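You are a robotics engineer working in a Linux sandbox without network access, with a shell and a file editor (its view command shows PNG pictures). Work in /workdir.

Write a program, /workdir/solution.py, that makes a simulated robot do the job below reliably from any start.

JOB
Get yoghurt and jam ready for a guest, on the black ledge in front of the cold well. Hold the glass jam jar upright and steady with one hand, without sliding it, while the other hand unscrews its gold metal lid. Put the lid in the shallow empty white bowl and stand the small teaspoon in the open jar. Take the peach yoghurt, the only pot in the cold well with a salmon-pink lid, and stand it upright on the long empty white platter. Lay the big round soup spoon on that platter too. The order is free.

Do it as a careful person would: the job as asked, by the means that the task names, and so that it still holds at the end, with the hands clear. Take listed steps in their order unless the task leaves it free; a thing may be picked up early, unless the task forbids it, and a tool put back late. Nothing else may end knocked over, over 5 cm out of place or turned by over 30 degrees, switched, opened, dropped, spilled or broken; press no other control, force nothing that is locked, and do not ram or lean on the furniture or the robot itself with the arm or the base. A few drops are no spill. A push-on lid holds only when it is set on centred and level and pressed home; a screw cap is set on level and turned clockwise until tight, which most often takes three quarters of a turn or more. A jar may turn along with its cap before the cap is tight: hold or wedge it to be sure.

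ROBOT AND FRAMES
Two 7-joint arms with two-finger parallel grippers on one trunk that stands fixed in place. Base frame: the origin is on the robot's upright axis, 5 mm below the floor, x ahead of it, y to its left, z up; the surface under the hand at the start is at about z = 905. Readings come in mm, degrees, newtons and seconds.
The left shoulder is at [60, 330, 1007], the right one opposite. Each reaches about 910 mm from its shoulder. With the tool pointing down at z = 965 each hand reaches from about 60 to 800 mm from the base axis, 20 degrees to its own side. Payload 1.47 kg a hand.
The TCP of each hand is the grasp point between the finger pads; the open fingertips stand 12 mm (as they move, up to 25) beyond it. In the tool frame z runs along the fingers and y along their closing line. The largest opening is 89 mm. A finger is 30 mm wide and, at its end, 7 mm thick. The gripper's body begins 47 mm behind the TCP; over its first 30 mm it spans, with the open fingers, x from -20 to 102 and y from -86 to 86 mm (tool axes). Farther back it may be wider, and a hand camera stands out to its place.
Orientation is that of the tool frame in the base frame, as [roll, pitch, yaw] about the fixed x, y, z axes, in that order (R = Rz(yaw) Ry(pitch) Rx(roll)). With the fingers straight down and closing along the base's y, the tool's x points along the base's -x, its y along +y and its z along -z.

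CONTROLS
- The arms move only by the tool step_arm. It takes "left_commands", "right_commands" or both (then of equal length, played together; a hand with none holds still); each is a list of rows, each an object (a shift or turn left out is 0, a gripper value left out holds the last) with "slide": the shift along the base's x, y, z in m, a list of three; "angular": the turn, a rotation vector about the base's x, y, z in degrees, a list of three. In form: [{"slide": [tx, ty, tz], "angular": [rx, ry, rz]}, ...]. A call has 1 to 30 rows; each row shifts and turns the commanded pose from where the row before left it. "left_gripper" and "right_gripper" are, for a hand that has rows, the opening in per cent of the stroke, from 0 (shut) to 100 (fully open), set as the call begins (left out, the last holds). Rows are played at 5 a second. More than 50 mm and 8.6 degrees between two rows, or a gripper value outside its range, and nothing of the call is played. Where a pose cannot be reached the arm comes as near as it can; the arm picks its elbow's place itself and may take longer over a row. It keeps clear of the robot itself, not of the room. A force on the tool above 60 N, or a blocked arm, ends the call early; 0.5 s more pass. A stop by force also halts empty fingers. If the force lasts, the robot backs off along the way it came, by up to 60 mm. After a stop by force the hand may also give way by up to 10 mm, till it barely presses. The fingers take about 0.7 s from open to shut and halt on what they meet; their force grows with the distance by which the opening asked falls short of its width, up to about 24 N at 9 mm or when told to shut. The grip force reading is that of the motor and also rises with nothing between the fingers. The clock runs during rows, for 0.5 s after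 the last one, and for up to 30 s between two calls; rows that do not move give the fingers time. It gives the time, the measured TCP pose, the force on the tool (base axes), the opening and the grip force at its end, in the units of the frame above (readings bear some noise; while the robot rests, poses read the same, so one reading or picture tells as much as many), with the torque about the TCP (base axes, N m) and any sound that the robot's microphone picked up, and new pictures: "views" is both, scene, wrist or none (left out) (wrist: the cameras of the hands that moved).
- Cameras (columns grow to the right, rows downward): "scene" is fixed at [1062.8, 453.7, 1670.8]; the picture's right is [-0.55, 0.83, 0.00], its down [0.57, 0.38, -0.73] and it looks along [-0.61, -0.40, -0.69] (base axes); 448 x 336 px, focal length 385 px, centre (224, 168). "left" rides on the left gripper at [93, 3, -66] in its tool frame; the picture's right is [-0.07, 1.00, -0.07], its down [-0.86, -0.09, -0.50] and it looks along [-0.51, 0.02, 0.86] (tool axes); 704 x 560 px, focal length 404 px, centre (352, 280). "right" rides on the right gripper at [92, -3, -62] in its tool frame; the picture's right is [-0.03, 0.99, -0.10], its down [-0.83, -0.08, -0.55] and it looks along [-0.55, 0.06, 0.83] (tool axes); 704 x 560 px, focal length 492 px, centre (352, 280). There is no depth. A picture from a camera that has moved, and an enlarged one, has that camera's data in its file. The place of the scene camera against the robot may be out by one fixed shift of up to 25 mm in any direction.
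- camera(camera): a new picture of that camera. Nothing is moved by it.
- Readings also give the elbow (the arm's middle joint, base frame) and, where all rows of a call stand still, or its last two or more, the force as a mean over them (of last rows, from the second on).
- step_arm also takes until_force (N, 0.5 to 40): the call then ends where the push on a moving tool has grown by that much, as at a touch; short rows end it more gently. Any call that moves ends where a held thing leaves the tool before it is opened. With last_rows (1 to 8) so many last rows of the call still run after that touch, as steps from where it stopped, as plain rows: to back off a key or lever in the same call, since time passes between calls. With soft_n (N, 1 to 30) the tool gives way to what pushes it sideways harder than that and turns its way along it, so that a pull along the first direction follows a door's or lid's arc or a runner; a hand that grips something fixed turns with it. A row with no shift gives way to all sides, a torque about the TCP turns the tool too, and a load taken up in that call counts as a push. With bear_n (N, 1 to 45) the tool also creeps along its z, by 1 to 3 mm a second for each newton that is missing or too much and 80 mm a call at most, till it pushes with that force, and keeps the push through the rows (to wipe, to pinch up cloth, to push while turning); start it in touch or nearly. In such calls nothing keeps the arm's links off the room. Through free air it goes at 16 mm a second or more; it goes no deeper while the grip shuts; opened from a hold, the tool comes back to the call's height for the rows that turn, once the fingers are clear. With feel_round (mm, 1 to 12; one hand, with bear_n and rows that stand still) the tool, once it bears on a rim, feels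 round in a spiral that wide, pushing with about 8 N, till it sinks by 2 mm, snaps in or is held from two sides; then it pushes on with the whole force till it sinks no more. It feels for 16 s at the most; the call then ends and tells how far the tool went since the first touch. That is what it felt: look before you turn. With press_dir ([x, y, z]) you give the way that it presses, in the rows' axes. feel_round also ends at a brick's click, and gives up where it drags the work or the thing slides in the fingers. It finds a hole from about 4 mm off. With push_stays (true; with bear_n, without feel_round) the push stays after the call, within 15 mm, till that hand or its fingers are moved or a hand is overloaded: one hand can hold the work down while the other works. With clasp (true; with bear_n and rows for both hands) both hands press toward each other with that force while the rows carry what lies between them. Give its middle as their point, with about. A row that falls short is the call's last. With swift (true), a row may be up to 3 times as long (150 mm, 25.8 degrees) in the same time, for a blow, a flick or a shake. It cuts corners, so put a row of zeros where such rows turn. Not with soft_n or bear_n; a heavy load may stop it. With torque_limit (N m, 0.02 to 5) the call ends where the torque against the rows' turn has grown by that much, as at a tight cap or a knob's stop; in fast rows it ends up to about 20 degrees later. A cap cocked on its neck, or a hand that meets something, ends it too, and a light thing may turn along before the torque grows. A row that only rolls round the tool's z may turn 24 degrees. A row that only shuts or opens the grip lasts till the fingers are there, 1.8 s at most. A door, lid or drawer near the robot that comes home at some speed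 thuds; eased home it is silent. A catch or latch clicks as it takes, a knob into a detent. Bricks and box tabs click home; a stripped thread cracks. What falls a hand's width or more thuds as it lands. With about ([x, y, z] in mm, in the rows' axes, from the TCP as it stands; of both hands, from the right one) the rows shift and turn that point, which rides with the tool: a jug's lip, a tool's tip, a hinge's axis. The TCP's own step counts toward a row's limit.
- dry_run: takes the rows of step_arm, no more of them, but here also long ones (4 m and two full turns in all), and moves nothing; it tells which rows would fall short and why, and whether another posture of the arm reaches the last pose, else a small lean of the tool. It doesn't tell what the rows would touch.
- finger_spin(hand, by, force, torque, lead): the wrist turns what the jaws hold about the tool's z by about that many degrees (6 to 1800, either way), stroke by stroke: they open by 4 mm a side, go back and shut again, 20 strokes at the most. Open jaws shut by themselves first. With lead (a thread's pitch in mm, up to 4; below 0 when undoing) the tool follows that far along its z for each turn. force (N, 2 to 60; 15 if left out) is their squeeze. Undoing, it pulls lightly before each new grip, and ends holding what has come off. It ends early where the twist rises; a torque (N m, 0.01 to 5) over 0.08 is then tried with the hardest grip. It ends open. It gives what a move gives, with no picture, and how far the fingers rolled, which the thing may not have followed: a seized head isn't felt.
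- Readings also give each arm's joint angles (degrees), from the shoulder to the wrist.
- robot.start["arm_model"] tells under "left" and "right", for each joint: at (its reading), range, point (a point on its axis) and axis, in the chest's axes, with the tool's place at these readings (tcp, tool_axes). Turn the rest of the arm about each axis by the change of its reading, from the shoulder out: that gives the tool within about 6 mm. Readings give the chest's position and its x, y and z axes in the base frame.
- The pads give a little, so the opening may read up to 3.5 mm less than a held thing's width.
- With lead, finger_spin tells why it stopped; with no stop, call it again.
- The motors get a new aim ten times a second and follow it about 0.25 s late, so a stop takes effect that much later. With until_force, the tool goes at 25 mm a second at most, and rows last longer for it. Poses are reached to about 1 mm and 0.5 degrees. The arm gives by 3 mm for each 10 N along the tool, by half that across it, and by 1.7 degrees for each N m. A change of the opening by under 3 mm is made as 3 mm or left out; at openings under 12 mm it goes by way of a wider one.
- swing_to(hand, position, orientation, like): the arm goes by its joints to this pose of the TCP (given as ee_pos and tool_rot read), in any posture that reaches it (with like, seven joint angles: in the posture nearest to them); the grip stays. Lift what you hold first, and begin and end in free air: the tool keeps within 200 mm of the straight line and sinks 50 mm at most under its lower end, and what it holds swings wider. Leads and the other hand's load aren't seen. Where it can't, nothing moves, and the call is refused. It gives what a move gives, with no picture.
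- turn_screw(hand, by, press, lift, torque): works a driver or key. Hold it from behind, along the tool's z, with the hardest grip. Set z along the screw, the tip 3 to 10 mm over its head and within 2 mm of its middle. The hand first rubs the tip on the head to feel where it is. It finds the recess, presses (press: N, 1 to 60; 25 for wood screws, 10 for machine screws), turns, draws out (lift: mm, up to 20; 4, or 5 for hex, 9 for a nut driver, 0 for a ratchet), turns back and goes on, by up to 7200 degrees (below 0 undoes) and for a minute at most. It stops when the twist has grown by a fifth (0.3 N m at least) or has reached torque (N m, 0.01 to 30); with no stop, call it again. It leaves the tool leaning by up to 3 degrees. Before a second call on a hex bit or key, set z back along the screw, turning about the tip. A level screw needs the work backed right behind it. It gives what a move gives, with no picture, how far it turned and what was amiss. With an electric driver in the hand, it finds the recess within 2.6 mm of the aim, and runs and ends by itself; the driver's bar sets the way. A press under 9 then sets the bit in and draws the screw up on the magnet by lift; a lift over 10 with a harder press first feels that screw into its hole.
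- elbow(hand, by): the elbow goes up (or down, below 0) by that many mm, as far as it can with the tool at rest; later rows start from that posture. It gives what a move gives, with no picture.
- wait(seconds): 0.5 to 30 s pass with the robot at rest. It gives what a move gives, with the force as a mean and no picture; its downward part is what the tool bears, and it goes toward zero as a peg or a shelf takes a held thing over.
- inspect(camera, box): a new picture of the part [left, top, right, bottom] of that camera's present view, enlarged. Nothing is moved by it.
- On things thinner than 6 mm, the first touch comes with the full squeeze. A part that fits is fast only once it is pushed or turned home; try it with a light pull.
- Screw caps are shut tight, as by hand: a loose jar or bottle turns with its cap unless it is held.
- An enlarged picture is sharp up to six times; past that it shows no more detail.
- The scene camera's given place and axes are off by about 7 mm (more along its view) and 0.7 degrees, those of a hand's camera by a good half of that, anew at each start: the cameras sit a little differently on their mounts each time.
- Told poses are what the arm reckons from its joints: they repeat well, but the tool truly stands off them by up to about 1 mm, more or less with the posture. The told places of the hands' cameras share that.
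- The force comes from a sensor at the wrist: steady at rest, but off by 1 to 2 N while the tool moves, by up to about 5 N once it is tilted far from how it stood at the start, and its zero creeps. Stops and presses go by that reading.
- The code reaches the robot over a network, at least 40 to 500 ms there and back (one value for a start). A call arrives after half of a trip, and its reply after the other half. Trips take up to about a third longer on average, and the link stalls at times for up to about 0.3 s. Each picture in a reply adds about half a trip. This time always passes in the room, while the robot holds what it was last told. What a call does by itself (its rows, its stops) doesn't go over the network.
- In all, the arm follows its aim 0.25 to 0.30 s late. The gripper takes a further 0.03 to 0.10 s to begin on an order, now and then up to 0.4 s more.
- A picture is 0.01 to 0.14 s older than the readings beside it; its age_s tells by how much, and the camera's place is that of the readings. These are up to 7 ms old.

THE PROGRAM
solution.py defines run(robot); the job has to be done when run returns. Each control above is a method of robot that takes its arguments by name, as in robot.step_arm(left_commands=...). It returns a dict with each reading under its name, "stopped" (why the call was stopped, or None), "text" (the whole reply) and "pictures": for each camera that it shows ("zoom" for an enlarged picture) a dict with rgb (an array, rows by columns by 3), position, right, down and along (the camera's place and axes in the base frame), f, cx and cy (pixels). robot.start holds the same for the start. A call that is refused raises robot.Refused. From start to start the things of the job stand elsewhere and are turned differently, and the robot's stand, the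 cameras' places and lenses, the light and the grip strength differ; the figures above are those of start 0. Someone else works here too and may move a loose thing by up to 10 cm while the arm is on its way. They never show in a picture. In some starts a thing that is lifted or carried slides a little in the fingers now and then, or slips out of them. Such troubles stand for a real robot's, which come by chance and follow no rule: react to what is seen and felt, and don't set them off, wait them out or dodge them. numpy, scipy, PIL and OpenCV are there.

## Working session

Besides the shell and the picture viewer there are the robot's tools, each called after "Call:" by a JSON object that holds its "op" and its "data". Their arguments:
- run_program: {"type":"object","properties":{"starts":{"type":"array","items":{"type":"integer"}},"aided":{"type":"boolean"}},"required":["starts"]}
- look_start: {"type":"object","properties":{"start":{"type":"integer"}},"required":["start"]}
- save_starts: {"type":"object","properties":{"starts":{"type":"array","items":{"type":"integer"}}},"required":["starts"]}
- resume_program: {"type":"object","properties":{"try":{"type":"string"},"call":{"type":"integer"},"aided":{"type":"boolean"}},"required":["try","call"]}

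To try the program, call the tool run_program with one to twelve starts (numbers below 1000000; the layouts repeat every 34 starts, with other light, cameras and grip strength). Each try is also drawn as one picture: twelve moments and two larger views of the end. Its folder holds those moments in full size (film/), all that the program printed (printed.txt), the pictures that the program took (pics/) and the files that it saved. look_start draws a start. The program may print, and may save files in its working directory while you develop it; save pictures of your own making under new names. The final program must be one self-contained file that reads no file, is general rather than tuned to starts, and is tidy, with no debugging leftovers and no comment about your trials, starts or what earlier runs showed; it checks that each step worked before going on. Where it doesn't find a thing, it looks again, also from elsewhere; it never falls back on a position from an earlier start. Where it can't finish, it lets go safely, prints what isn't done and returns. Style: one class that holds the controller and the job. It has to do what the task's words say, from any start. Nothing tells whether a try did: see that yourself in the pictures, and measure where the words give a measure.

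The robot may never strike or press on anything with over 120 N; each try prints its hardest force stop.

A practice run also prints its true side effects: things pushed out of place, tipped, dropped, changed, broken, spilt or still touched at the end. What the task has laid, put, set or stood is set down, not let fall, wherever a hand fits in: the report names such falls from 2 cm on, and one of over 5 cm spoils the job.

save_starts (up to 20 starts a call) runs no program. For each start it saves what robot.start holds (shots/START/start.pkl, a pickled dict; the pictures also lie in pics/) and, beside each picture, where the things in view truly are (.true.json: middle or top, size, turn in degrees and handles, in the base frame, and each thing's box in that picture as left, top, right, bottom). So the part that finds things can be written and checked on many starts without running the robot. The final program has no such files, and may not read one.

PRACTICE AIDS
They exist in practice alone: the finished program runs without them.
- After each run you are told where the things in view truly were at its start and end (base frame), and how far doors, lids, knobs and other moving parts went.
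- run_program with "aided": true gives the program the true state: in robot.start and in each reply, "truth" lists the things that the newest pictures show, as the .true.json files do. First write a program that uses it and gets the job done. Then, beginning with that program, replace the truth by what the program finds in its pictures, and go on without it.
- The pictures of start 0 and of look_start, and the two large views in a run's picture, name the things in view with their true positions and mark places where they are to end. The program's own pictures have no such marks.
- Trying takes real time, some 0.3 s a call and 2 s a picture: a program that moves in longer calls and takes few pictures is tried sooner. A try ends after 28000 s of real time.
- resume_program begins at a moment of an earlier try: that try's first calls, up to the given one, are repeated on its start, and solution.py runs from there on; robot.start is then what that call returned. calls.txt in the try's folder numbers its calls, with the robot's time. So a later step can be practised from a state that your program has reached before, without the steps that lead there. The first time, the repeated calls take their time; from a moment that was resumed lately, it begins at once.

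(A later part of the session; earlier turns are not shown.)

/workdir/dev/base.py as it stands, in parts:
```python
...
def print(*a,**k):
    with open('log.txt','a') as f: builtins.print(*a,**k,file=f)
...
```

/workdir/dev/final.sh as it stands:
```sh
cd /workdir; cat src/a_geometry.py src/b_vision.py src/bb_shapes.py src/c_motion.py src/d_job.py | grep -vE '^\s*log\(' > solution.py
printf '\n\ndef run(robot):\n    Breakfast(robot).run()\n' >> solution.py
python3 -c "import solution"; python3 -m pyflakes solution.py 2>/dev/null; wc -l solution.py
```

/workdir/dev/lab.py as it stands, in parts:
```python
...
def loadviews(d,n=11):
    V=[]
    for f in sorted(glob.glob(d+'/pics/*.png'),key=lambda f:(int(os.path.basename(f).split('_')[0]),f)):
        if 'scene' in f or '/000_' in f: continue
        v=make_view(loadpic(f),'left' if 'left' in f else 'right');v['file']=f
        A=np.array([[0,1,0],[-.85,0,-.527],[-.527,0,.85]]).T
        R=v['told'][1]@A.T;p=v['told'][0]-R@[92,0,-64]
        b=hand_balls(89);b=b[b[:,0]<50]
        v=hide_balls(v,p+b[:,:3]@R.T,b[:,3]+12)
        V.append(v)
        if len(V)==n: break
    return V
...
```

```bash
cd /workdir && cat > dev/ends.py <<'EOF'
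"""usage: ends.py out.png rundirs... : the closing views of jar, bowl and platter"""
import sys,glob,os,cv2,numpy as np
tiles=[]
for d in sys.argv[2:]:
    F=sorted(glob.glob(d+'/pics/*.png'),key=lambda f:int(os.path.basename(f).split('_')[0]))
    row=[]
    for k,r,dy in ((-9,105,25),(-7,105,25),(-5,130,0),(-2,240,0)):
        im=cv2.imread(F[k]);s=1 if 'right' in F[k] else 0.85
        r=int(r*s);cy=int(280-49*s+dy*s);cy=max(cy,r)
        c=im[cy-r:cy+r,352-r:352+r]
        c=(255*(cv2.resize(c,(210,210),interpolation=cv2.INTER_AREA)/255)**0.65).astype(np.uint8)
        row.append(c)
    t=np.hstack(row);cv2.putText(t,d.split('start')[-1],(3,16),0,0.6,(0,255,0),2);tiles.append(t)
if len(tiles)%2: tiles.append(0*tiles[0])
cv2.imwrite(sys.argv[1],np.vstack([np.hstack(tiles[k:k+2]) for k in range(0,len(tiles),2)]))
EOF
python3 dev/ends.py /tmp/m.png runs/043_*
```

```text
(no output)
```

View /tmp/m.png

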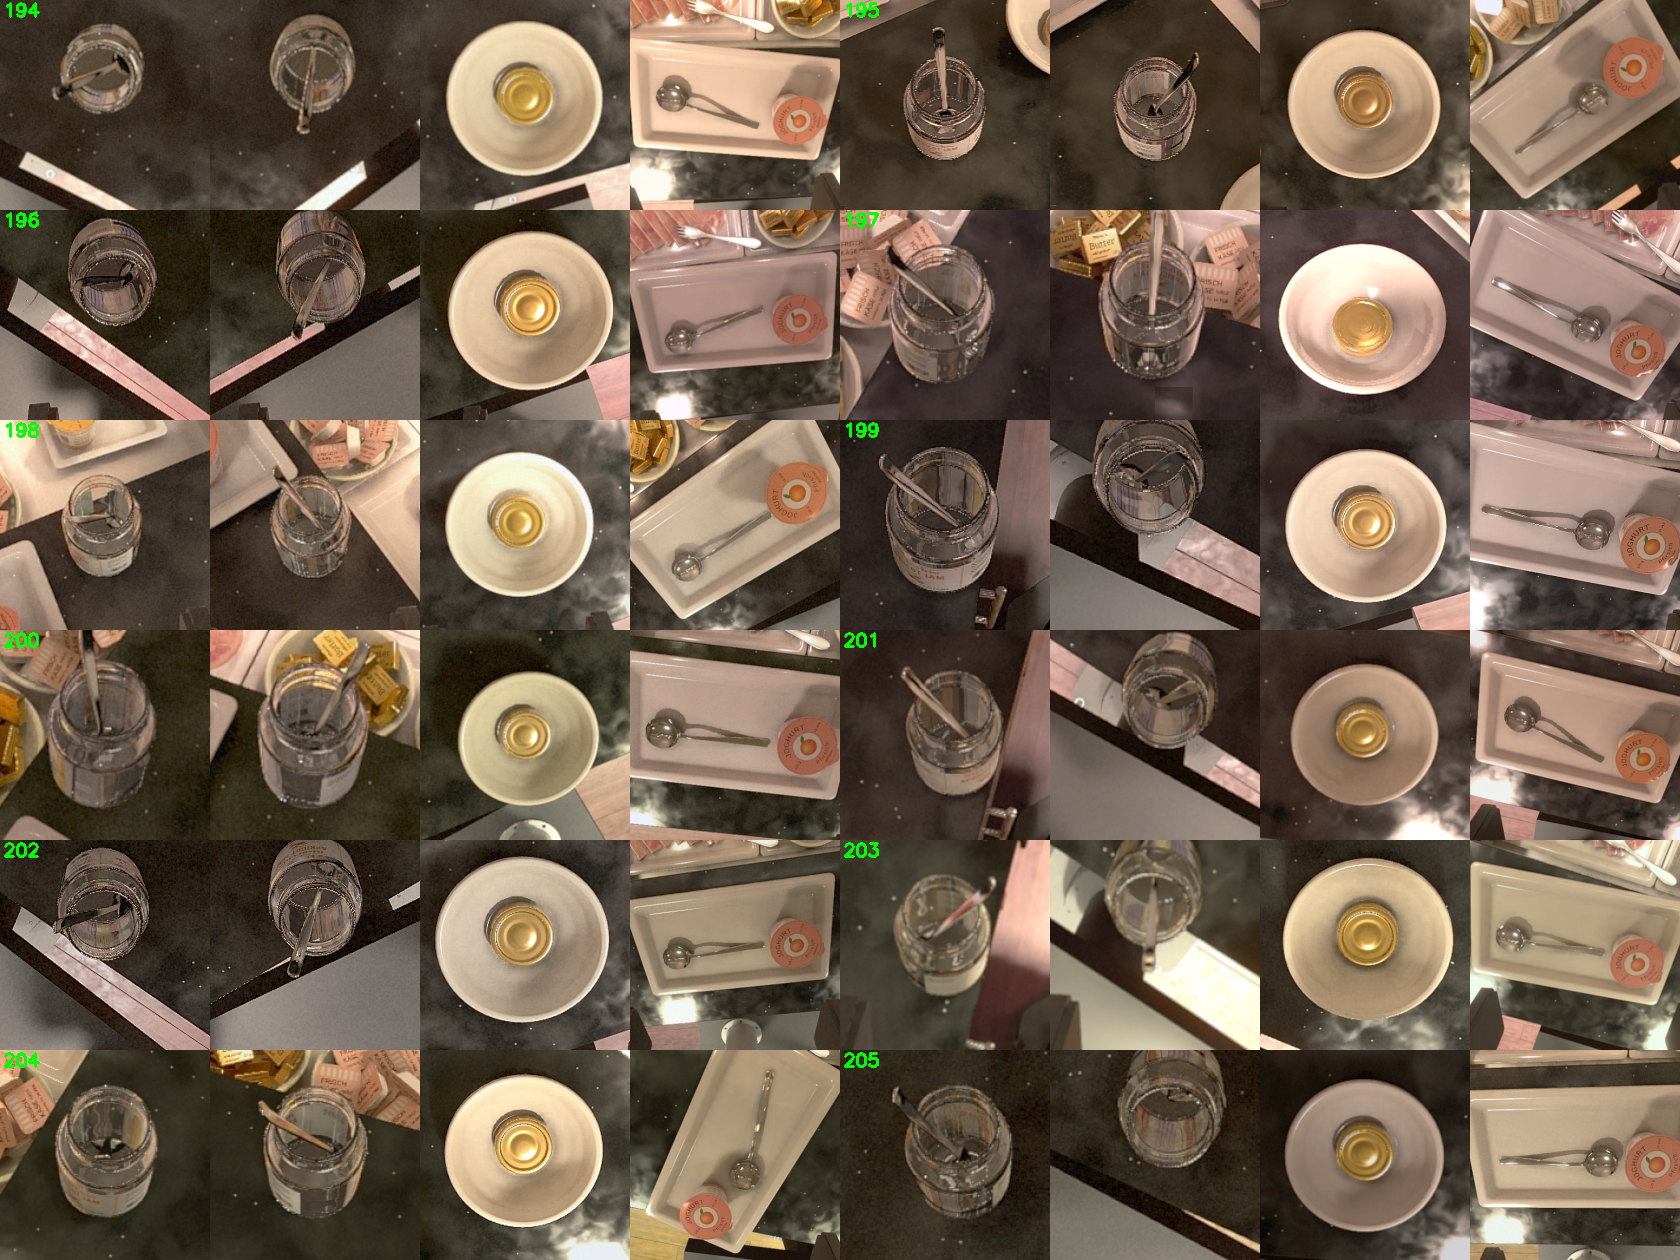

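Call:
{"op": "run_program", "data": {"starts": [206,207,208,209,210,211,212,213,214,215,216,217]}}

```text
start 206: the program ran to its end; ended at 463 s after 311 calls; force stops 0; side effects: none; picture: runs/044_start206/film.png
truly, at the start (base frame, mm): apricot jam jar middle [479.0, 2.0, 944.0], turned 108.0 degrees; lid middle [479.0, 2.0, 992.0], turned 142.0 degrees; spare bowl top [461.0, -328.0, 899.0], turned 14.0 degrees; teaspoon middle [325.0, -359.0, 900.0], turned 88.0 degrees; peach yoghurt pot middle [717.0, -197.0, 796.0], turned -16.0 degrees; spare platter middle [415.0, 366.0, 903.0], turned 105.0 degrees; soup spoon middle [323.0, 31.0, 902.0], turned -80.0 degrees; spare bowl middle [461.0, -328.0, 917.0], turned 14.0 degrees
truly, at the end (base frame, mm): apricot jam jar middle [479.0, 3.0, 944.0], turned 109.0 degrees; lid middle [462.0, -328.0, 906.0], turned 23.0 degrees; spare bowl top [462.0, -328.0, 899.0], turned 14.0 degrees; teaspoon middle [487.0, -5.0, 964.0], turned 140.0 degrees; peach yoghurt pot middle [438.0, 277.0, 930.0], turned -1.0 degrees; spare platter middle [415.0, 366.0, 903.0], turned 105.0 degrees; soup spoon middle [391.0, 397.0, 906.0], turned -75.0 degrees; foil lid middle [438.0, 275.0, 963.0], its own corners [[412.0, 252.0, 963.0], [463.0, 251.0, 963.0], [465.0, 302.0, 963.0], [413.0, 304.0, 963.0]], 100% lying open; spare bowl middle [462.0, -328.0, 917.0], turned 14.0 degrees; side plate middle [377.0, 894.0, 933.0], turned -93.0 degrees; side plate middle [377.0, 895.0, 927.0], turned -98.0 degrees; side plate middle [377.0, 894.0, 921.0], turned -87.0 degrees; cereal bowl middle [617.0, -652.0, 929.0], turned -82.0 degrees; side plate middle [377.0, 895.0, 915.0], turned -86.0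 degrees; side plate middle [377.0, 895.0, 909.0], turned -92.0 degrees; side plate middle [377.0, 894.0, 903.0], turned -106.0 degrees
truly, parts that move: kitchen scale tare button slides from 0 (shut) to 2 (open) mm: -0 at the start, -0 to -0 on the way, -0 at the end
all is served

start 207: the program ran to its end; ended at 754 s after 419 calls; force stops 0; side effects: none; picture: runs/044_start207/film.png
truly, at the start (base frame, mm): apricot jam jar middle [535.0, 39.0, 949.0], turned -165.0 degrees; lid middle [535.0, 39.0, 998.0], turned -77.0 degrees; spare bowl top [387.0, -362.0, 904.0], turned -29.0 degrees; teaspoon middle [420.0, 128.0, 905.0], turned -119.0 degrees; jam top [535.0, 39.0, 902.0], turned -165.0 degrees; peach yoghurt pot middle [754.0, -299.0, 801.0], turned -24.0 degrees; spare platter middle [555.0, 374.0, 908.0], turned -96.0 degrees; soup spoon middle [408.0, 343.0, 907.0], turned -95.0 degrees; fridge switch middle [335.0, -72.0, 790.0], turned to 10.0 degrees (shut -10.0, open 10.0); spare bowl middle [387.0, -362.0, 923.0], turned -29.0 degrees; fridge thermostat middle [319.0, -156.0, 788.0], turned to -25.0 degrees (shut -75.0, open 75.0); cold well thermostat middle [375.0, 361.0, 788.0], turned to -25.0 degrees (shut -75.0, open 75.0); foil lid middle [668.0, -49.0, 825.0], its own corners [[640.0, -50.0, 827.0], [674.0, -78.0, 834.0], [697.0, -47.0, 824.0], [662.0, -21.0, 817.0]], 100% lying open
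truly, at the end (base frame, mm): apricot jam jar middle [535.0, 40.0, 949.0], turned -164.0 degrees; lid middle [387.0, -360.0, 911.0], turned 164.0 degrees; spare bowl top [386.0, -361.0, 904.0], turned -29.0 degrees; teaspoon middle [534.0, 40.0, 965.0], turned 58.0 degrees; peach yoghurt pot middle [546.0, 283.0, 935.0], turned -24.0 degrees; spare platter middle [555.0, 374.0, 908.0], turned -96.0 degrees; soup spoon middle [544.0, 411.0, 911.0], turned -96.0 degrees; spare bowl middle [386.0, -361.0, 923.0], turned -29.0 degrees; foil lid middle [545.0, 281.0, 968.0], its own corners [[512.0, 270.0, 968.0], [559.0, 249.0, 968.0], [580.0, 296.0, 968.0], [534.0, 317.0, 968.0]], 100% lying open
truly, parts that move: fridge switch turns from -10 (shut) to 10 (open) degrees: 10 at the start, 10 to 10 on the way, 10 at the end; fridge thermostat turns from -75 (shut) to 75 (open) degrees: -25 at the start, -25 to -25 on the way, -25 at the end; cold well thermostat turns from -75 (shut) to 75 (open) degrees: -25 at the start, -25 to -25 on the way, -25 at the end; kitchen scale tare button slides from 0 (shut) to 2 (open) mm: -0 at the start, -0 to -0 on the way, -0 at the end; cooling switch turns from -10 (shut) to 10 (open) degrees: 10 at the start, 10 to 10 on the way, 10 at the end; glass cupboard drawer slides from 0 (shut) to 475 (open) mm: 0 at the start, 0 to 0 on the way, 0 at the end
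the teaspoon isn't where it was
the teaspoon didn't get to the jar
the teaspoon slipped out of the left hand
all is served

start 208: the program ran to its end; ended at 452 s after 322 calls; force stops 0; side effects: none; picture: runs/044_start208/film.png
truly, at the start (base frame, mm): apricot jam jar middle [505.0, -102.0, 948.0], turned 75.0 degrees; lid middle [505.0, -102.0, 996.0], turned 75.0 degrees; spare bowl top [513.0, -306.0, 902.0], turned 112.0 degrees; teaspoon middle [496.0, -478.0, 903.0], turned -29.0 degrees; jam top [505.0, -102.0, 900.0], turned 75.0 degrees; peach yoghurt pot middle [735.0, -309.0, 799.0], turned -19.0 degrees; spare platter middle [494.0, 162.0, 907.0], turned -91.0 degrees; soup spoon middle [344.0, 35.0, 906.0], turned -97.0 degrees; spare bowl middle [513.0, -306.0, 921.0], turned 112.0 degrees; fridge thermostat middle [288.0, -206.0, 786.0], turned to -25.0 degrees (shut -75.0, open 75.0); fridge switch middle [297.0, -121.0, 789.0], turned to 10.0 degrees (shut -10.0, open 10.0); foil lid middle [627.0, -67.0, 824.0], its own corners [[599.0, -71.0, 826.0], [636.0, -96.0, 833.0], [656.0, -64.0, 822.0], [619.0, -41.0, 816.0]], 100% lying open; foil lid middle [648.0, -26.0, 828.0], its own corners [[623.0, -26.0, 813.0], [638.0, -43.0, 852.0], [672.0, -25.0, 843.0], [656.0, -9.0, 806.0]], 64% lying open; foil lid middle [647.0, 5.0, 822.0], its own corners [[627.0, 24.0, 815.0], [632.0, -21.0, 812.0], [667.0, -15.0, 828.0], [661.0, 28.0, 831.0]], 100% lying open; cream cheese portion middle [650.0, -32.0, 824.0], turned -44.0 degrees
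truly, at the end (base frame, mm): apricot jam jar middle [504.0, -103.0, 948.0], turned 74.0 degrees; lid middle [514.0, -305.0, 909.0], turned 37.0 degrees; spare bowl top [513.0, -306.0, 902.0], turned 112.0 degrees; jam top [504.0, -103.0, 900.0], turned 74.0 degrees; peach yoghurt pot middle [492.0, 71.0, 933.0], turned -19.0 degrees; spare platter middle [497.0, 162.0, 907.0], turned -92.0 degrees; soup spoon middle [481.0, 196.0, 910.0], turned -92.0 degrees; spare bowl middle [513.0, -306.0, 921.0], turned 112.0 degrees; cereal bowl middle [577.0, -769.0, 930.0], turned -54.0 degrees
truly, parts that move: fridge thermostat turns from -75 (shut) to 75 (open) degrees: -25 at the start, -25 to -25 on the way, -25 at the end; fridge switch turns from -10 (shut) to 10 (open) degrees: 10 at the start, 10 to 10 on the way, 10 at the end; kitchen scale tare button slides from 0 (shut) to 2 (open) mm: -0 at the start, -0 to -0 on the way, -0 at the end
all is served

start 209: the program ran to its end; ended at 632 s after 343 calls; force stops 0; side effects: none; picture: runs/044_start209/film.png
truly, at the start (base frame, mm): apricot jam jar middle [354.0, -208.0, 948.0], turned 29.0 degrees; lid middle [354.0, -208.0, 997.0], turned 93.0 degrees; spare bowl top [366.0, -578.0, 902.0], turned -102.0 degrees; teaspoon middle [288.0, -386.0, 903.0], turned -18.0 degrees; jam top [354.0, -208.0, 900.0], turned 29.0 degrees; peach yoghurt pot middle [677.0, -382.0, 799.0], turned -25.0 degrees; spare platter middle [460.0, 61.0, 907.0], turned -97.0 degrees; soup spoon middle [335.0, 33.0, 906.0], turned -104.0 degrees; spare bowl middle [366.0, -578.0, 921.0], turned -102.0 degrees; kitchen scale tare button middle [496.0, -637.0, 915.0], slid to -0.0 (shut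 0.0, open 2.0); kitchen scale middle [595.0, -613.0, 905.0], turned -109.0 degrees; fridge thermostat middle [244.0, -233.0, 786.0], turned to -25.0 degrees (shut -75.0, open 75.0); fridge switch middle [262.0, -149.0, 789.0], turned to 10.0 degrees (shut -10.0, open 10.0); cereal bowl middle [512.0, -784.0, 930.0], turned -58.0 degrees; foil lid middle [676.0, -384.0, 833.0], its own corners [[643.0, -395.0, 833.0], [689.0, -416.0, 833.0], [711.0, -370.0, 833.0], [664.0, -348.0, 833.0]], 100% lying open
truly, at the end (base frame, mm): apricot jam jar middle [354.0, -208.0, 948.0], turned 30.0 degrees; lid middle [362.0, -577.0, 909.0], turned -28.0 degrees; spare bowl top [364.0, -578.0, 902.0], turned -102.0 degrees; teaspoon middle [355.0, -206.0, 963.0], turned -92.0 degrees; jam top [354.0, -208.0, 900.0], turned 30.0 degrees; peach yoghurt pot middle [448.0, -31.0, 933.0], turned -10.0 degrees; spare platter middle [460.0, 61.0, 907.0], turned -97.0 degrees; soup spoon middle [448.0, 100.0, 910.0], turned -112.0 degrees; spare bowl middle [364.0, -578.0, 921.0], turned -102.0 degrees; cereal bowl middle [512.0, -784.0, 930.0], turned -58.0 degrees; kitchen scale middle [595.0, -613.0, 905.0], turned -109.0 degrees
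truly, parts that move: kitchen scale tare button slides from 0 (shut) to 2 (open) mm: -0 at the start, -0 to -0 on the way, -0 at the end; fridge thermostat turns from -75 (shut) to 75 (open) degrees: -25 at the start, -25 to -25 on the way, -25 at the end; fridge switch turns from -10 (shut) to 10 (open) degrees: 10 at the start, 10 to 10 on the way, 10 at the end; glass cupboard drawer slides from 0 (shut) to 475 (open) mm: 0 at the start, 0 to 0 on the way, 0 at the end
the soup spoon isn't where it was
all is served

start 210: the program ran to its end; ended at 515 s after 335 calls; force stops 0; side effects: none; picture: runs/044_start210/film.png
truly, at the start (base frame, mm): apricot jam jar middle [389.0, -120.0, 951.0], turned -4.0 degrees; lid middle [389.0, -120.0, 1000.0], turned 78.0 degrees; spare bowl top [512.0, -333.0, 905.0], turned 99.0 degrees; teaspoon middle [513.0, -144.0, 907.0], turned -16.0 degrees; jam top [389.0, -120.0, 903.0], turned -4.0 degrees; peach yoghurt pot middle [778.0, -188.0, 802.0], turned -16.0 degrees; spare platter middle [492.0, 245.0, 910.0], turned -88.0 degrees; soup spoon middle [355.0, 191.0, 909.0], turned -84.0 degrees; spare bowl middle [512.0, -333.0, 924.0], turned 99.0 degrees; fridge thermostat middle [327.0, -109.0, 790.0], turned to -25.0 degrees (shut -75.0, open 75.0); fridge switch middle [331.0, -23.0, 792.0], turned to 10.0 degrees (shut -10.0, open 10.0); kitchen scale tare button middle [621.0, -421.0, 919.0], slid to -0.0 (shut 0.0, open 2.0)
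truly, at the end (base frame, mm): apricot jam jar middle [389.0, -120.0, 951.0], turned -4.0 degrees; lid middle [512.0, -331.0, 912.0], turned -43.0 degrees; spare bowl top [511.0, -331.0, 905.0], turned 99.0 degrees; jam top [389.0, -120.0, 903.0], turned -4.0 degrees; peach yoghurt pot middle [495.0, 155.0, 936.0], turned -2.0 degrees; spare platter middle [492.0, 245.0, 910.0], turned -88.0 degrees; soup spoon middle [476.0, 280.0, 913.0], turned -88.0 degrees; spare bowl middle [511.0, -331.0, 924.0], turned 99.0 degrees
truly, parts that move: fridge thermostat turns from -75 (shut) to 75 (open) degrees: -25 at the start, -25 to -25 on the way, -25 at the end; fridge switch turns from -10 (shut) to 10 (open) degrees: 10 at the start, 10 to 10 on the way, 10 at the end; kitchen scale tare button slides from 0 (shut) to 2 (open) mm: -0 at the start, -0 to -0 on the way, -0 at the end; cold well thermostat turns from -75 (shut) to 75 (open) degrees: -25 at the start, -25 to -25 on the way, -25 at the end
the teaspoon isn't where it was
all is served

start 211: the program ran to its end; ended at 706 s after 353 calls; force stops 0; side effects: none; picture: runs/044_start211/film.png
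truly, at the start (base frame, mm): apricot jam jar middle [524.0, 191.0, 952.0], turned 24.0 degrees; lid middle [524.0, 191.0, 1001.0], turned 45.0 degrees; spare bowl top [536.0, 22.0, 907.0], turned 0.0 degrees; teaspoon middle [360.0, 143.0, 908.0], turned -70.0 degrees; peach yoghurt pot middle [772.0, -247.0, 804.0], turned -19.0 degrees; spare platter middle [512.0, 421.0, 911.0], turned -91.0 degrees; soup spoon middle [365.0, 399.0, 910.0], turned -90.0 degrees; spare bowl middle [536.0, 22.0, 926.0], turned 0.0 degrees; fridge switch middle [334.0, -59.0, 793.0], turned to 10.0 degrees (shut -10.0, open 10.0); fridge thermostat middle [326.0, -144.0, 791.0], turned to -25.0 degrees (shut -75.0, open 75.0); foil lid middle [664.0, -5.0, 828.0], its own corners [[635.0, -9.0, 830.0], [673.0, -33.0, 837.0], [692.0, -1.0, 827.0], [655.0, 21.0, 820.0]], 100% lying open
truly, at the end (base frame, mm): apricot jam jar middle [524.0, 191.0, 952.0], turned 24.0 degrees; lid middle [536.0, 20.0, 914.0], turned 3.0 degrees; spare bowl top [536.0, 22.0, 907.0], turned 0.0 degrees; teaspoon middle [517.0, 181.0, 972.0], turned 68.0 degrees; peach yoghurt pot middle [510.0, 329.0, 938.0], turned -16.0 degrees; spare platter middle [512.0, 421.0, 911.0], turned -91.0 degrees; soup spoon middle [498.0, 458.0, 914.0], turned -91.0 degrees; foil lid middle [510.0, 327.0, 971.0], its own corners [[478.0, 312.0, 971.0], [528.0, 297.0, 971.0], [542.0, 347.0, 970.0], [493.0, 362.0, 971.0]], 100% lying open; side plate middle [451.0, 852.0, 942.0], turned -55.0 degrees; side plate middle [451.0, 852.0, 935.0], turned -60.0 degrees; side plate middle [451.0, 852.0, 929.0], turned -48.0 degrees; side plate middle [451.0, 852.0, 923.0], turned -47.0 degrees; side plate middle [451.0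, 853.0, 917.0], turned -54.0 degrees; side plate middle [451.0, 852.0, 911.0], turned -68.0 degrees
truly, parts that move: fridge switch turns from -10 (shut) to 10 (open) degrees: 10 at the start, 10 to 10 on the way, 10 at the end; fridge thermostat turns from -75 (shut) to 75 (open) degrees: -25 at the start, -25 to -25 on the way, -25 at the end; cooling switch turns from -10 (shut) to 10 (open) degrees: 10 at the start, 10 to 10 on the way, 10 at the end; canopy light switch turns from -10 (shut) to 10 (open) degrees: 10 at the start, 10 to 10 on the way, 10 at the end
all is served

start 212: the program ran to its end; ended at 483 s after 315 calls; force stops 0; side effects: none; picture: runs/044_start212/film.png
truly, at the start (base frame, mm): apricot jam jar middle [469.0, -286.0, 951.0], turned -24.0 degrees; lid middle [469.0, -286.0, 1000.0], turned 5.0 degrees; spare bowl top [438.0, -513.0, 906.0], turned 14.0 degrees; teaspoon middle [322.0, -290.0, 907.0], turned 85.0 degrees; jam top [469.0, -286.0, 904.0], turned -24.0 degrees; peach yoghurt pot middle [715.0, -349.0, 803.0], turned -23.0 degrees; spare platter middle [476.0, 14.0, 910.0], turned -95.0 degrees; soup spoon middle [337.0, -27.0, 909.0], turned -92.0 degrees; spare bowl middle [438.0, -513.0, 925.0], turned 14.0 degrees; kitchen scale tare button middle [548.0, -641.0, 919.0], slid to -0.0 (shut 0.0, open 2.0); fridge switch middle [292.0, -129.0, 793.0], turned to 10.0 degrees (shut -10.0, open 10.0)
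truly, at the end (base frame, mm): apricot jam jar middle [470.0, -286.0, 951.0], turned -24.0 degrees; lid middle [436.0, -513.0, 913.0], turned -30.0 degrees; spare bowl top [438.0, -514.0, 906.0], turned 14.0 degrees; jam top [470.0, -286.0, 904.0], turned -24.0 degrees; peach yoghurt pot middle [463.0, -81.0, 937.0], turned -25.0 degrees; spare platter middle [476.0, 14.0, 910.0], turned -95.0 degrees; soup spoon middle [464.0, 52.0, 913.0], turned -95.0 degrees; spare bowl middle [438.0, -514.0, 925.0], turned 14.0 degrees; kitchen scale tare button middle [548.0, -641.0, 919.0], slid to -0.0 (shut 0.0, open 2.0)
truly, parts that move: kitchen scale tare button slides from 0 (shut) to 2 (open) mm: -0 at the start, -0 to -0 on the way, -0 at the end; fridge switch turns from -10 (shut) to 10 (open) degrees: 10 at the start, 10 to 10 on the way, 10 at the end; fridge thermostat turns from -75 (shut) to 75 (open) degrees: -25 at the start, -25 to -25 on the way, -25 at the end; glass cupboard drawer slides from 0 (shut) to 475 (open) mm: 0 at the start, 0 to 0 on the way, 0 at the end
all is served

start 213: the program ran to its end; ended at 777 s after 523 calls; force stops 0; side effects: none; picture: runs/044_start213/film.png
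truly, at the start (base frame, mm): apricot jam jar middle [423.0, -110.0, 942.0], turned 148.0 degrees; lid middle [423.0, -110.0, 991.0], turned -133.0 degrees; spare bowl top [411.0, -492.0, 897.0], turned 138.0 degrees; teaspoon middle [539.0, -146.0, 898.0], turned -75.0 degrees; jam top [423.0, -110.0, 895.0], turned 148.0 degrees; peach yoghurt pot middle [729.0, -304.0, 794.0], turned -23.0 degrees; spare platter middle [510.0, 270.0, 901.0], turned -95.0 degrees; soup spoon middle [358.0, 189.0, 900.0], turned -94.0 degrees; spare bowl middle [411.0, -492.0, 916.0], turned 138.0 degrees; fridge switch middle [306.0, -85.0, 784.0], turned to 10.0 degrees (shut -10.0, open 10.0)
truly, at the end (base frame, mm): apricot jam jar middle [423.0, -110.0, 942.0], turned 148.0 degrees; lid middle [410.0, -492.0, 904.0], turned 110.0 degrees; spare bowl top [410.0, -491.0, 897.0], turned 138.0 degrees; peach yoghurt pot middle [500.0, 178.0, 928.0], turned -23.0 degrees; spare platter middle [510.0, 270.0, 901.0], turned -95.0 degrees; soup spoon middle [498.0, 306.0, 904.0], turned -95.0 degrees; spare bowl middle [410.0, -491.0, 916.0], turned 138.0 degrees
truly, parts that move: fridge switch turns from -10 (shut) to 10 (open) degrees: 10 at the start, 10 to 10 on the way, 10 at the end; kitchen scale tare button slides from 0 (shut) to 2 (open) mm: -0 at the start, -0 to -0 on the way, -0 at the end; fridge thermostat turns from -75 (shut) to 75 (open) degrees: -25 at the start, -25 to -25 on the way, -25 at the end; glass cupboard drawer slides from 0 (shut) to 475 (open) mm: 0 at the start, 0 to 0 on the way, 0 at the end; cold well thermostat turns from -75 (shut) to 75 (open) degrees: -25 at the start, -25 to -25 on the way, -25 at the end
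the teaspoon didn't get to the jar
the teaspoon slipped out of the right hand
the teaspoon didn't get to the jar
the teaspoon slipped out of the right hand
the teaspoon didn't get to the jar
the teaspoon slipped out of the right hand
all is served

start 214: the program ran to its end; ended at 486 s after 311 calls; force stops 0; side effects: none; picture: runs/044_start214/film.png
truly, at the start (base frame, mm): apricot jam jar middle [380.0, -273.0, 955.0], turned 28.0 degrees; lid middle [380.0, -273.0, 1003.0], turned 28.0 degrees; spare bowl top [411.0, -463.0, 910.0], turned 3.0 degrees; teaspoon middle [293.0, -376.0, 911.0], turned -94.0 degrees; jam top [380.0, -273.0, 908.0], turned 28.0 degrees; peach yoghurt pot middle [686.0, -334.0, 807.0], turned -22.0 degrees; spare platter middle [470.0, 104.0, 914.0], turned 88.0 degrees; soup spoon middle [314.0, -27.0, 913.0], turned -102.0 degrees; spare bowl middle [411.0, -463.0, 929.0], turned 3.0 degrees; kitchen scale tare button middle [555.0, -613.0, 923.0], slid to -0.0 (shut 0.0, open 2.0); fridge switch middle [259.0, -124.0, 797.0], turned to 10.0 degrees (shut -10.0, open 10.0); fridge thermostat middle [246.0, -208.0, 794.0], turned to -25.0 degrees (shut -75.0, open 75.0); kitchen scale middle [650.0, -577.0, 913.0], turned -102.0 degrees; foil lid middle [591.0, -87.0, 831.0], its own corners [[562.0, -89.0, 833.0], [598.0, -116.0, 841.0], [619.0, -85.0, 830.0], [584.0, -60.0, 823.0]], 100% lying open; cream cheese portion middle [590.0, -89.0, 824.0], turned -34.0 degrees
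truly, at the end (base frame, mm): apricot jam jar middle [379.0, -274.0, 955.0], turned 28.0 degrees; lid middle [412.0, -462.0, 917.0], turned -7.0 degrees; spare bowl top [412.0, -462.0, 910.0], turned 3.0 degrees; teaspoon middle [379.0, -273.0, 971.0], turned -92.0 degrees; jam top [379.0, -274.0, 908.0], turned 28.0 degrees; peach yoghurt pot middle [466.0, 13.0, 941.0], turned -8.0 degrees; spare platter middle [471.0, 104.0, 914.0], turned 88.0 degrees; soup spoon middle [458.0, 140.0, 917.0], turned -107.0 degrees; spare bowl middle [412.0, -462.0, 929.0], turned 3.0 degrees; side plate middle [451.0, 785.0, 945.0], turned -99.0 degrees; side plate middle [451.0, 785.0, 939.0], turned -104.0 degrees; side plate middle [451.0, 785.0, 932.0], turned -92.0 degrees; side plate middle [451.0, 785.0, 926.0], turned -91.0 degrees; side plate middle [451.0, 785.0, 920.0], turned -98.0 degrees; side plate middle [451.0, 785.0, 914.0], turned -112.0 degrees
truly, parts that move: kitchen scale tare button slides from 0 (shut) to 2 (open) mm: -0 at the start, -0 to -0 on the way, -0 at the end; fridge switch turns from -10 (shut) to 10 (open) degrees: 10 at the start, 10 to 10 on the way, 10 at the end; fridge thermostat turns from -75 (shut) to 75 (open) degrees: -25 at the start, -25 to -25 on the way, -25 at the end
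all is served

start 215: the program ran to its end; ended at 501 s after 304 calls; force stops 0; side effects: none; picture: runs/044_start215/film.png
truly, at the start (base frame, mm): apricot jam jar middle [275.0, -170.0, 953.0], turned 162.0 degrees; lid middle [275.0, -170.0, 1001.0], turned -161.0 degrees; spare bowl top [378.0, -520.0, 907.0], turned 139.0 degrees; teaspoon middle [444.0, -269.0, 908.0], turned 96.0 degrees; jam top [275.0, -170.0, 905.0], turned 162.0 degrees; peach yoghurt pot middle [679.0, -316.0, 804.0], turned -22.0 degrees; spare platter middle [473.0, 266.0, 912.0], turned 88.0 degrees; soup spoon middle [300.0, 197.0, 910.0], turned -102.0 degrees; fridge thermostat middle [239.0, -187.0, 791.0], turned to -25.0 degrees (shut -75.0, open 75.0); spare bowl middle [378.0, -520.0, 926.0], turned 139.0 degrees; fridge switch middle [253.0, -103.0, 794.0], turned to 10.0 degrees (shut -10.0, open 10.0); foil lid middle [585.0, -68.0, 829.0], its own corners [[556.0, -70.0, 830.0], [592.0, -97.0, 838.0], [614.0, -66.0, 827.0], [578.0, -41.0, 821.0]], 100% lying open; foil lid middle [608.0, -28.0, 833.0], its own corners [[584.0, -27.0, 818.0], [598.0, -44.0, 857.0], [633.0, -28.0, 848.0], [617.0, -12.0, 810.0]], 64% lying open; foil lid middle [609.0, 2.0, 827.0], its own corners [[590.0, 23.0, 820.0], [593.0, -22.0, 817.0], [628.0, -18.0, 833.0], [624.0, 25.0, 836.0]], 100% lying open; cream cheese portion middle [610.0, -34.0, 829.0], turned -47.0 degrees
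truly, at the end (base frame, mm): apricot jam jar middle [276.0, -169.0, 953.0], turned 162.0 degrees; lid middle [376.0, -521.0, 914.0], turned 80.0 degrees; spare bowl top [377.0, -521.0, 907.0], turned 139.0 degrees; teaspoon middle [286.0, -181.0, 974.0], turned 129.0 degrees; jam top [276.0, -169.0, 905.0], turned 162.0 degrees; peach yoghurt pot middle [469.0, 173.0, 938.0], turned -7.0 degrees; spare platter middle [473.0, 266.0, 912.0], turned 88.0 degrees; soup spoon middle [460.0, 301.0, 914.0], turned -107.0 degrees; spare bowl middle [377.0, -521.0, 926.0], turned 139.0 degrees; kitchen scale tare button middle [505.0, -556.0, 920.0], slid to -0.0 (shut 0.0, open 2.0); kitchen scale middle [607.0, -549.0, 910.0], turned -118.0 degrees
truly, parts that move: fridge thermostat turns from -75 (shut) to 75 (open) degrees: -25 at the start, -25 to -25 on the way, -25 at the end; fridge switch turns from -10 (shut) to 10 (open) degrees: 10 at the start, 10 to 10 on the way, 10 at the end; kitchen scale tare button slides from 0 (shut) to 2 (open) mm: -0 at the start, -0 to -0 on the way, -0 at the end; cold well thermostat turns from -75 (shut) to 75 (open) degrees: -25 at the start, -25 to -25 on the way, -25 at the end; glass cupboard drawer slides from 0 (shut) to 475 (open) mm: 0 at the start, 0 to 0 on the way, 0 at the end
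all is served

start 216: the program ran to its end; ended at 675 s after 350 calls; force stops 0; side effects: none; picture: runs/044_start216/film.png
truly, at the start (base frame, mm): apricot jam jar middle [530.0, 96.0, 948.0], turned 44.0 degrees; lid middle [530.0, 96.0, 996.0], turned 44.0 degrees; teaspoon middle [555.0, -236.0, 904.0], turned 52.0 degrees; jam top [530.0, 96.0, 901.0], turned 44.0 degrees; peach yoghurt pot middle [807.0, -225.0, 800.0], turned -13.0 degrees; spare platter middle [503.0, 371.0, 907.0], turned -82.0 degrees; soup spoon middle [360.0, 249.0, 906.0], turned -79.0 degrees; fridge switch middle [352.0, -82.0, 789.0], turned to 10.0 degrees (shut -10.0, open 10.0); fridge thermostat middle [352.0, -167.0, 787.0], turned to -25.0 degrees (shut -75.0, open 75.0); cold well thermostat middle [309.0, 351.0, 787.0], turned to -25.0 degrees (shut -75.0, open 75.0)
truly, at the end (base frame, mm): apricot jam jar middle [530.0, 96.0, 948.0], turned 44.0 degrees; lid middle [523.0, -461.0, 910.0], turned 4.0 degrees; spare bowl top [523.0, -459.0, 903.0], turned -57.0 degrees; jam top [530.0, 96.0, 901.0], turned 44.0 degrees; peach yoghurt pot middle [517.0, 281.0, 934.0], turned 2.0 degrees; spare platter middle [503.0, 371.0, 907.0], turned -82.0 degrees; soup spoon middle [484.0, 403.0, 910.0], turned -82.0 degrees; spare bowl middle [523.0, -459.0, 922.0], turned -57.0 degrees; foil lid middle [517.0, 278.0, 967.0], its own corners [[492.0, 254.0, 967.0], [544.0, 256.0, 967.0], [542.0, 307.0, 967.0], [491.0, 306.0, 967.0]], 100% lying open
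truly, parts that move: fridge switch turns from -10 (shut) to 10 (open) degrees: 10 at the start, 10 to 10 on the way, 10 at the end; fridge thermostat turns from -75 (shut) to 75 (open) degrees: -25 at the start, -25 to -25 on the way, -25 at the end; cold well thermostat turns from -75 (shut) to 75 (open) degrees: -25 at the start, -25 to -25 on the way, -25 at the end; kitchen scale tare button slides from 0 (shut) to 2 (open) mm: -0 at the start, -0 to -0 on the way, -0 at the end
all is served

start 217: the program ran to its end; ended at 517 s after 309 calls; force stops 0; side effects: none; picture: runs/044_start217/film.png
truly, at the start (base frame, mm): apricot jam jar middle [344.0, -124.0, 945.0], turned 144.0 degrees; lid middle [344.0, -124.0, 994.0], turned 168.0 degrees; spare bowl top [434.0, -476.0, 900.0], turned 101.0 degrees; teaspoon middle [289.0, -387.0, 901.0], turned 83.0 degrees; jam top [344.0, -124.0, 898.0], turned 144.0 degrees; peach yoghurt pot middle [715.0, -325.0, 797.0], turned -24.0 degrees; spare platter middle [513.0, 187.0, 904.0], turned -104.0 degrees; soup spoon middle [349.0, 110.0, 903.0], turned -99.0 degrees; spare bowl middle [434.0, -476.0, 919.0], turned 101.0 degrees; fridge thermostat middle [280.0, -180.0, 784.0], turned to -25.0 degrees (shut -75.0, open 75.0); kitchen scale tare button middle [571.0, -572.0, 913.0], slid to -0.0 (shut 0.0, open 2.0); fridge switch middle [297.0, -97.0, 787.0], turned to 10.0 degrees (shut -10.0, open 10.0)
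truly, at the end (base frame, mm): apricot jam jar middle [344.0, -126.0, 945.0], turned 143.0 degrees; lid middle [434.0, -477.0, 907.0], turned 130.0 degrees; spare bowl top [434.0, -477.0, 900.0], turned 101.0 degrees; peach yoghurt pot middle [491.0, 97.0, 931.0], turned -25.0 degrees; spare platter middle [513.0, 187.0, 904.0], turned -104.0 degrees; soup spoon middle [507.0, 224.0, 907.0], turned -103.0 degrees; spare bowl middle [434.0, -477.0, 919.0], turned 101.0 degrees; kitchen scale tare button middle [571.0, -572.0, 913.0], slid to -0.0 (shut 0.0, open 2.0); side plate middle [530.0, 803.0, 935.0], turned -101.0 degrees; side plate middle [530.0, 803.0, 929.0], turned -106.0 degrees; side plate middle [530.0, 803.0, 922.0], turned -95.0 degrees; side plate middle [530.0, 803.0, 916.0], turned -94.0 degrees; side plate middle [530.0, 803.0, 910.0], turned -100.0 degrees; side plate middle [530.0, 803.0, 904.0], turned -114.0 degrees
truly, parts that move: fridge thermostat turns from -75 (shut) to 75 (open) degrees: -25 at the start, -25 to -25 on the way, -25 at the end; kitchen scale tare button slides from 0 (shut) to 2 (open) mm: -0 at the start, -0 to -0 on the way, -0 at the end; fridge switch turns from -10 (shut) to 10 (open) degrees: 10 at the start, 10 to 10 on the way, 10 at the end; glass cupboard drawer slides from 0 (shut) to 475 (open) mm: 0 at the start, 0 to 0 on the way, 0 at the end
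all is served
```

```bash
cd /workdir && python3 dev/ends.py /tmp/m.png runs/044_* && cmp solution.py bak/final_043.py && ls runs/044_start213/pics/*.png | xargs -n1 basename | sort -n | tail -42 | tr '\n' ' ' | sed 's/.png//g'
```

```text
210_right 217_right 221_right 228_right 236_right 248_left 267_right 273_right 278_right 283_right 292_right 302_left 319_right 325_right 330_right 335_right 344_right 354_left 371_right 376_right 382_right 387_right 395_right 407_left 426_right 438_left 447_left 454_right 459_right 466_right 490_right 500_right 505_right 516_right 527_right 532_right 539_right 544_right 550_right 558_left 563_left 568_left 
```

View /tmp/m.png

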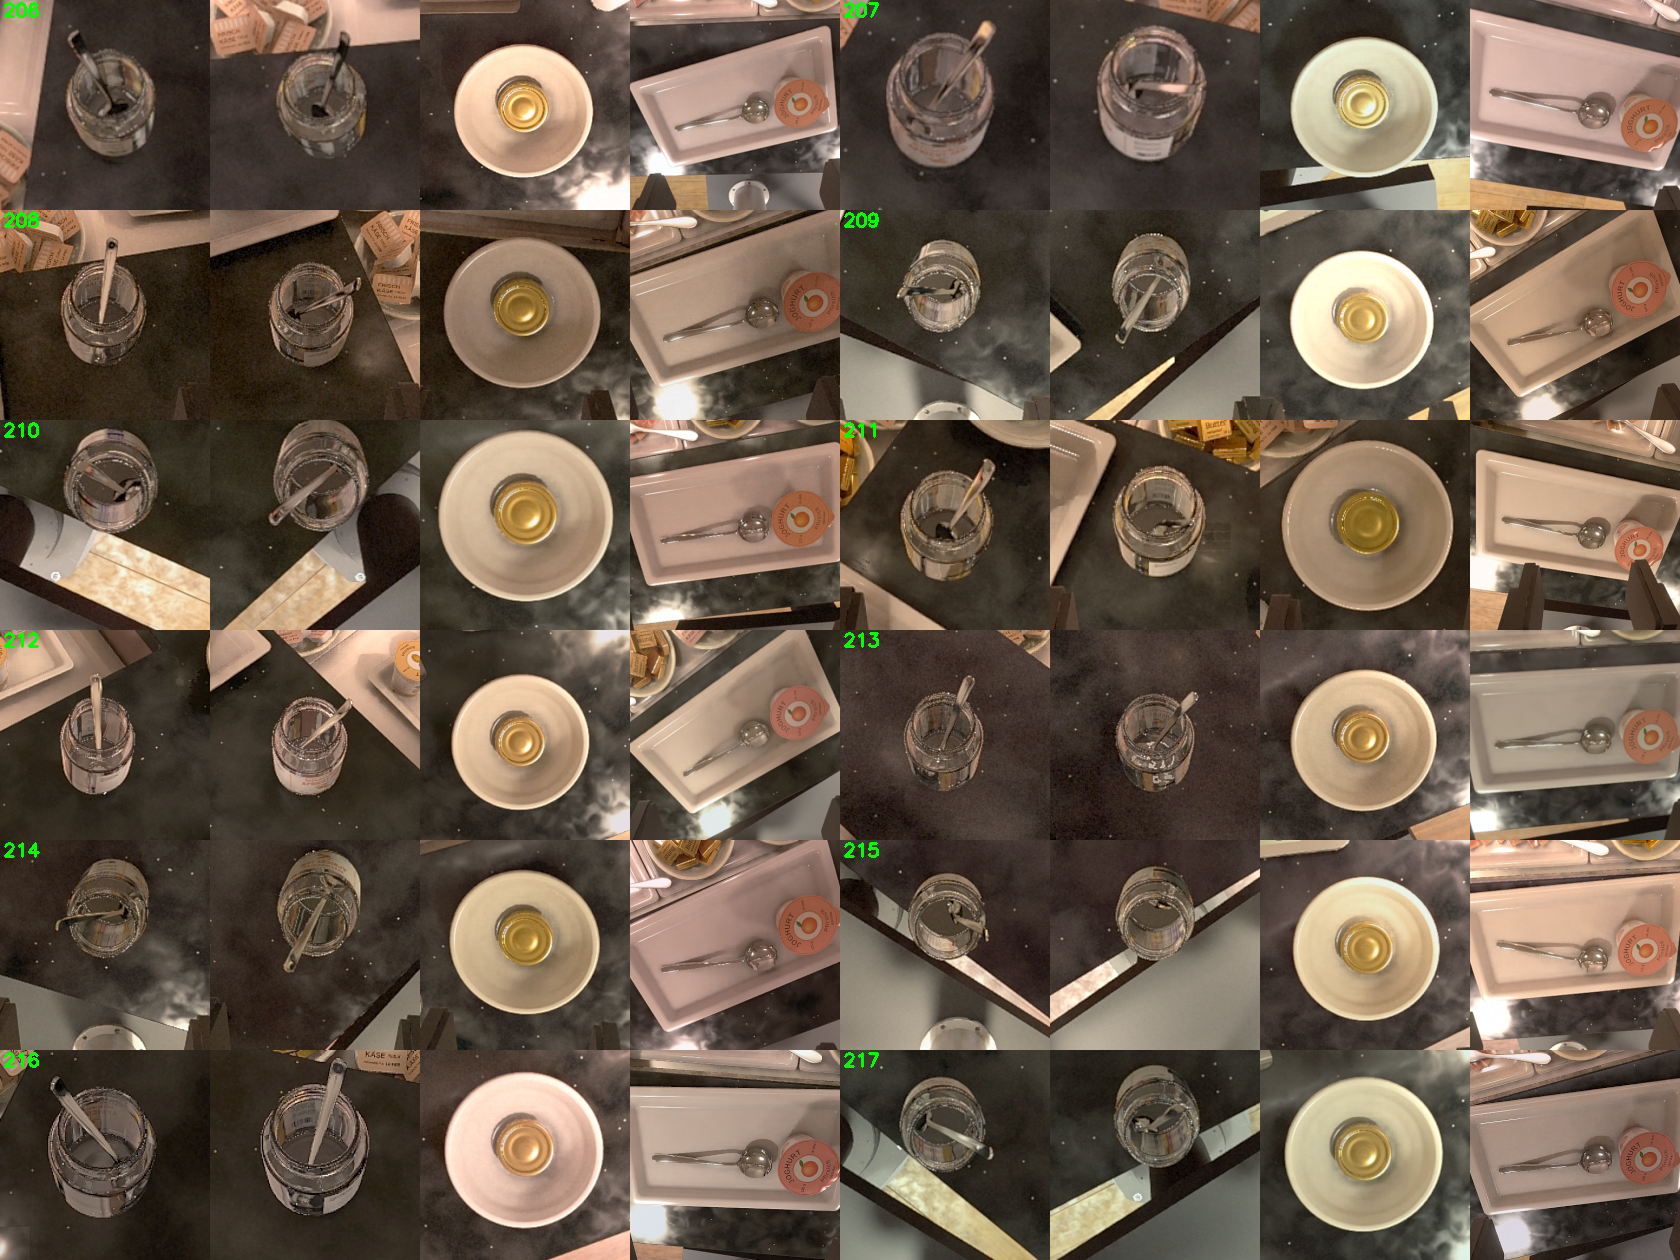

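```bash
cd /workdir && head -20 solution.py && tail -22 solution.py && grep -n -i "truth\|trial\|debug\|TODO\|\.pkl\|import os\|import sys\| open(\|earlier\|layout" solution.py; grep -n "print(" solution.py; python3 - <<'EOF'
import ast,re
s=open('/workdir/solution.py').read();t=ast.parse(s)
names=[n.name for n in ast.walk(t) if isinstance(n,(ast.FunctionDef,ast.ClassDef))]
names+=[a.asname or a.name for n in t.body if isinstance(n,(ast.Import,ast.ImportFrom)) for a in n.names]
names+=[x.id for n in t.body if isinstance(n,ast.Assign) for g in n.targets for x in ast.walk(g) if isinstance(x,ast.Name)]
print('unused:',[n for n in names if len(re.findall(r'\b'+n+r'\b',s))<2], 'classes:',[n.name for n in t.body if isinstance(n,ast.ClassDef)])
EOF
cmp solution.py runs/044_start217/solution.py && echo same-as-tried
```

```text
"""Yoghurt and jam for a guest: two arms, their hand cameras and their wrist force sensors.

Lengths are in mm, angles in degrees (joint angles in radians), all in the base frame.
A pose is a pair (position, rotation matrix).
"""
from collections import namedtuple
from itertools import combinations, islice, product

import cv2
import numpy as np
from scipy import fft, ndimage
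from scipy.optimize import least_squares
from scipy.spatial.distance import cdist
from scipy.spatial.transform import Rotation

UP = np.array([0.0, 0.0, 1.0])
SIDE = {"left": 1, "right": -1}
OTHER = {"left": "right", "right": "left"}
STROKE = 89.0
ARM_BALLS = 13  # so many of the balls that enclose an arm lie before its wrist
    def withdraw(self):
        """Leave both hands empty and out of the way."""
        self.back_out()
        self.let_go()
        for hand in 2 * sorted(SIDE, key=lambda hand: -self.pose(hand)[0][2]):
            self.park(hand)

    def run(self):
        for stage in (self.serve_all, self.withdraw):
            try:
                stage()
            except Exception as trouble:
                print(f"giving up: {trouble!r}")
        undone = [name for name in HOME if not self.is_served(name)]
        for name in undone:
            print(f"not done: the {name} hasn't been brought to the {HOME[name]}")
        if not undone:
            print("all is served")


def run(robot):
    Breakfast(robot).run()
1147:            print(f"the {name} slipped out of the {self.held.hand} hand")
1480:                print(trouble)
1521:                print(f"giving up: {trouble!r}")
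1524:            print(f"not done: the {name} hasn't been brought to the {HOME[name]}")
1526:            print("all is served")
unused: ['__init__', 'least_squares'] classes: ['Breakfast']
same-as-tried
```

```bash
cd /workdir && sed -i '/^from scipy.optimize import least_squares$/d' src/a_geometry.py && sh dev/final.sh && diff bak/final_043.py solution.py; python3 -c "import solution" && cp solution.py bak/final_045.py
```

```text
1529 solution.py
12d11
< from scipy.optimize import least_squares
```

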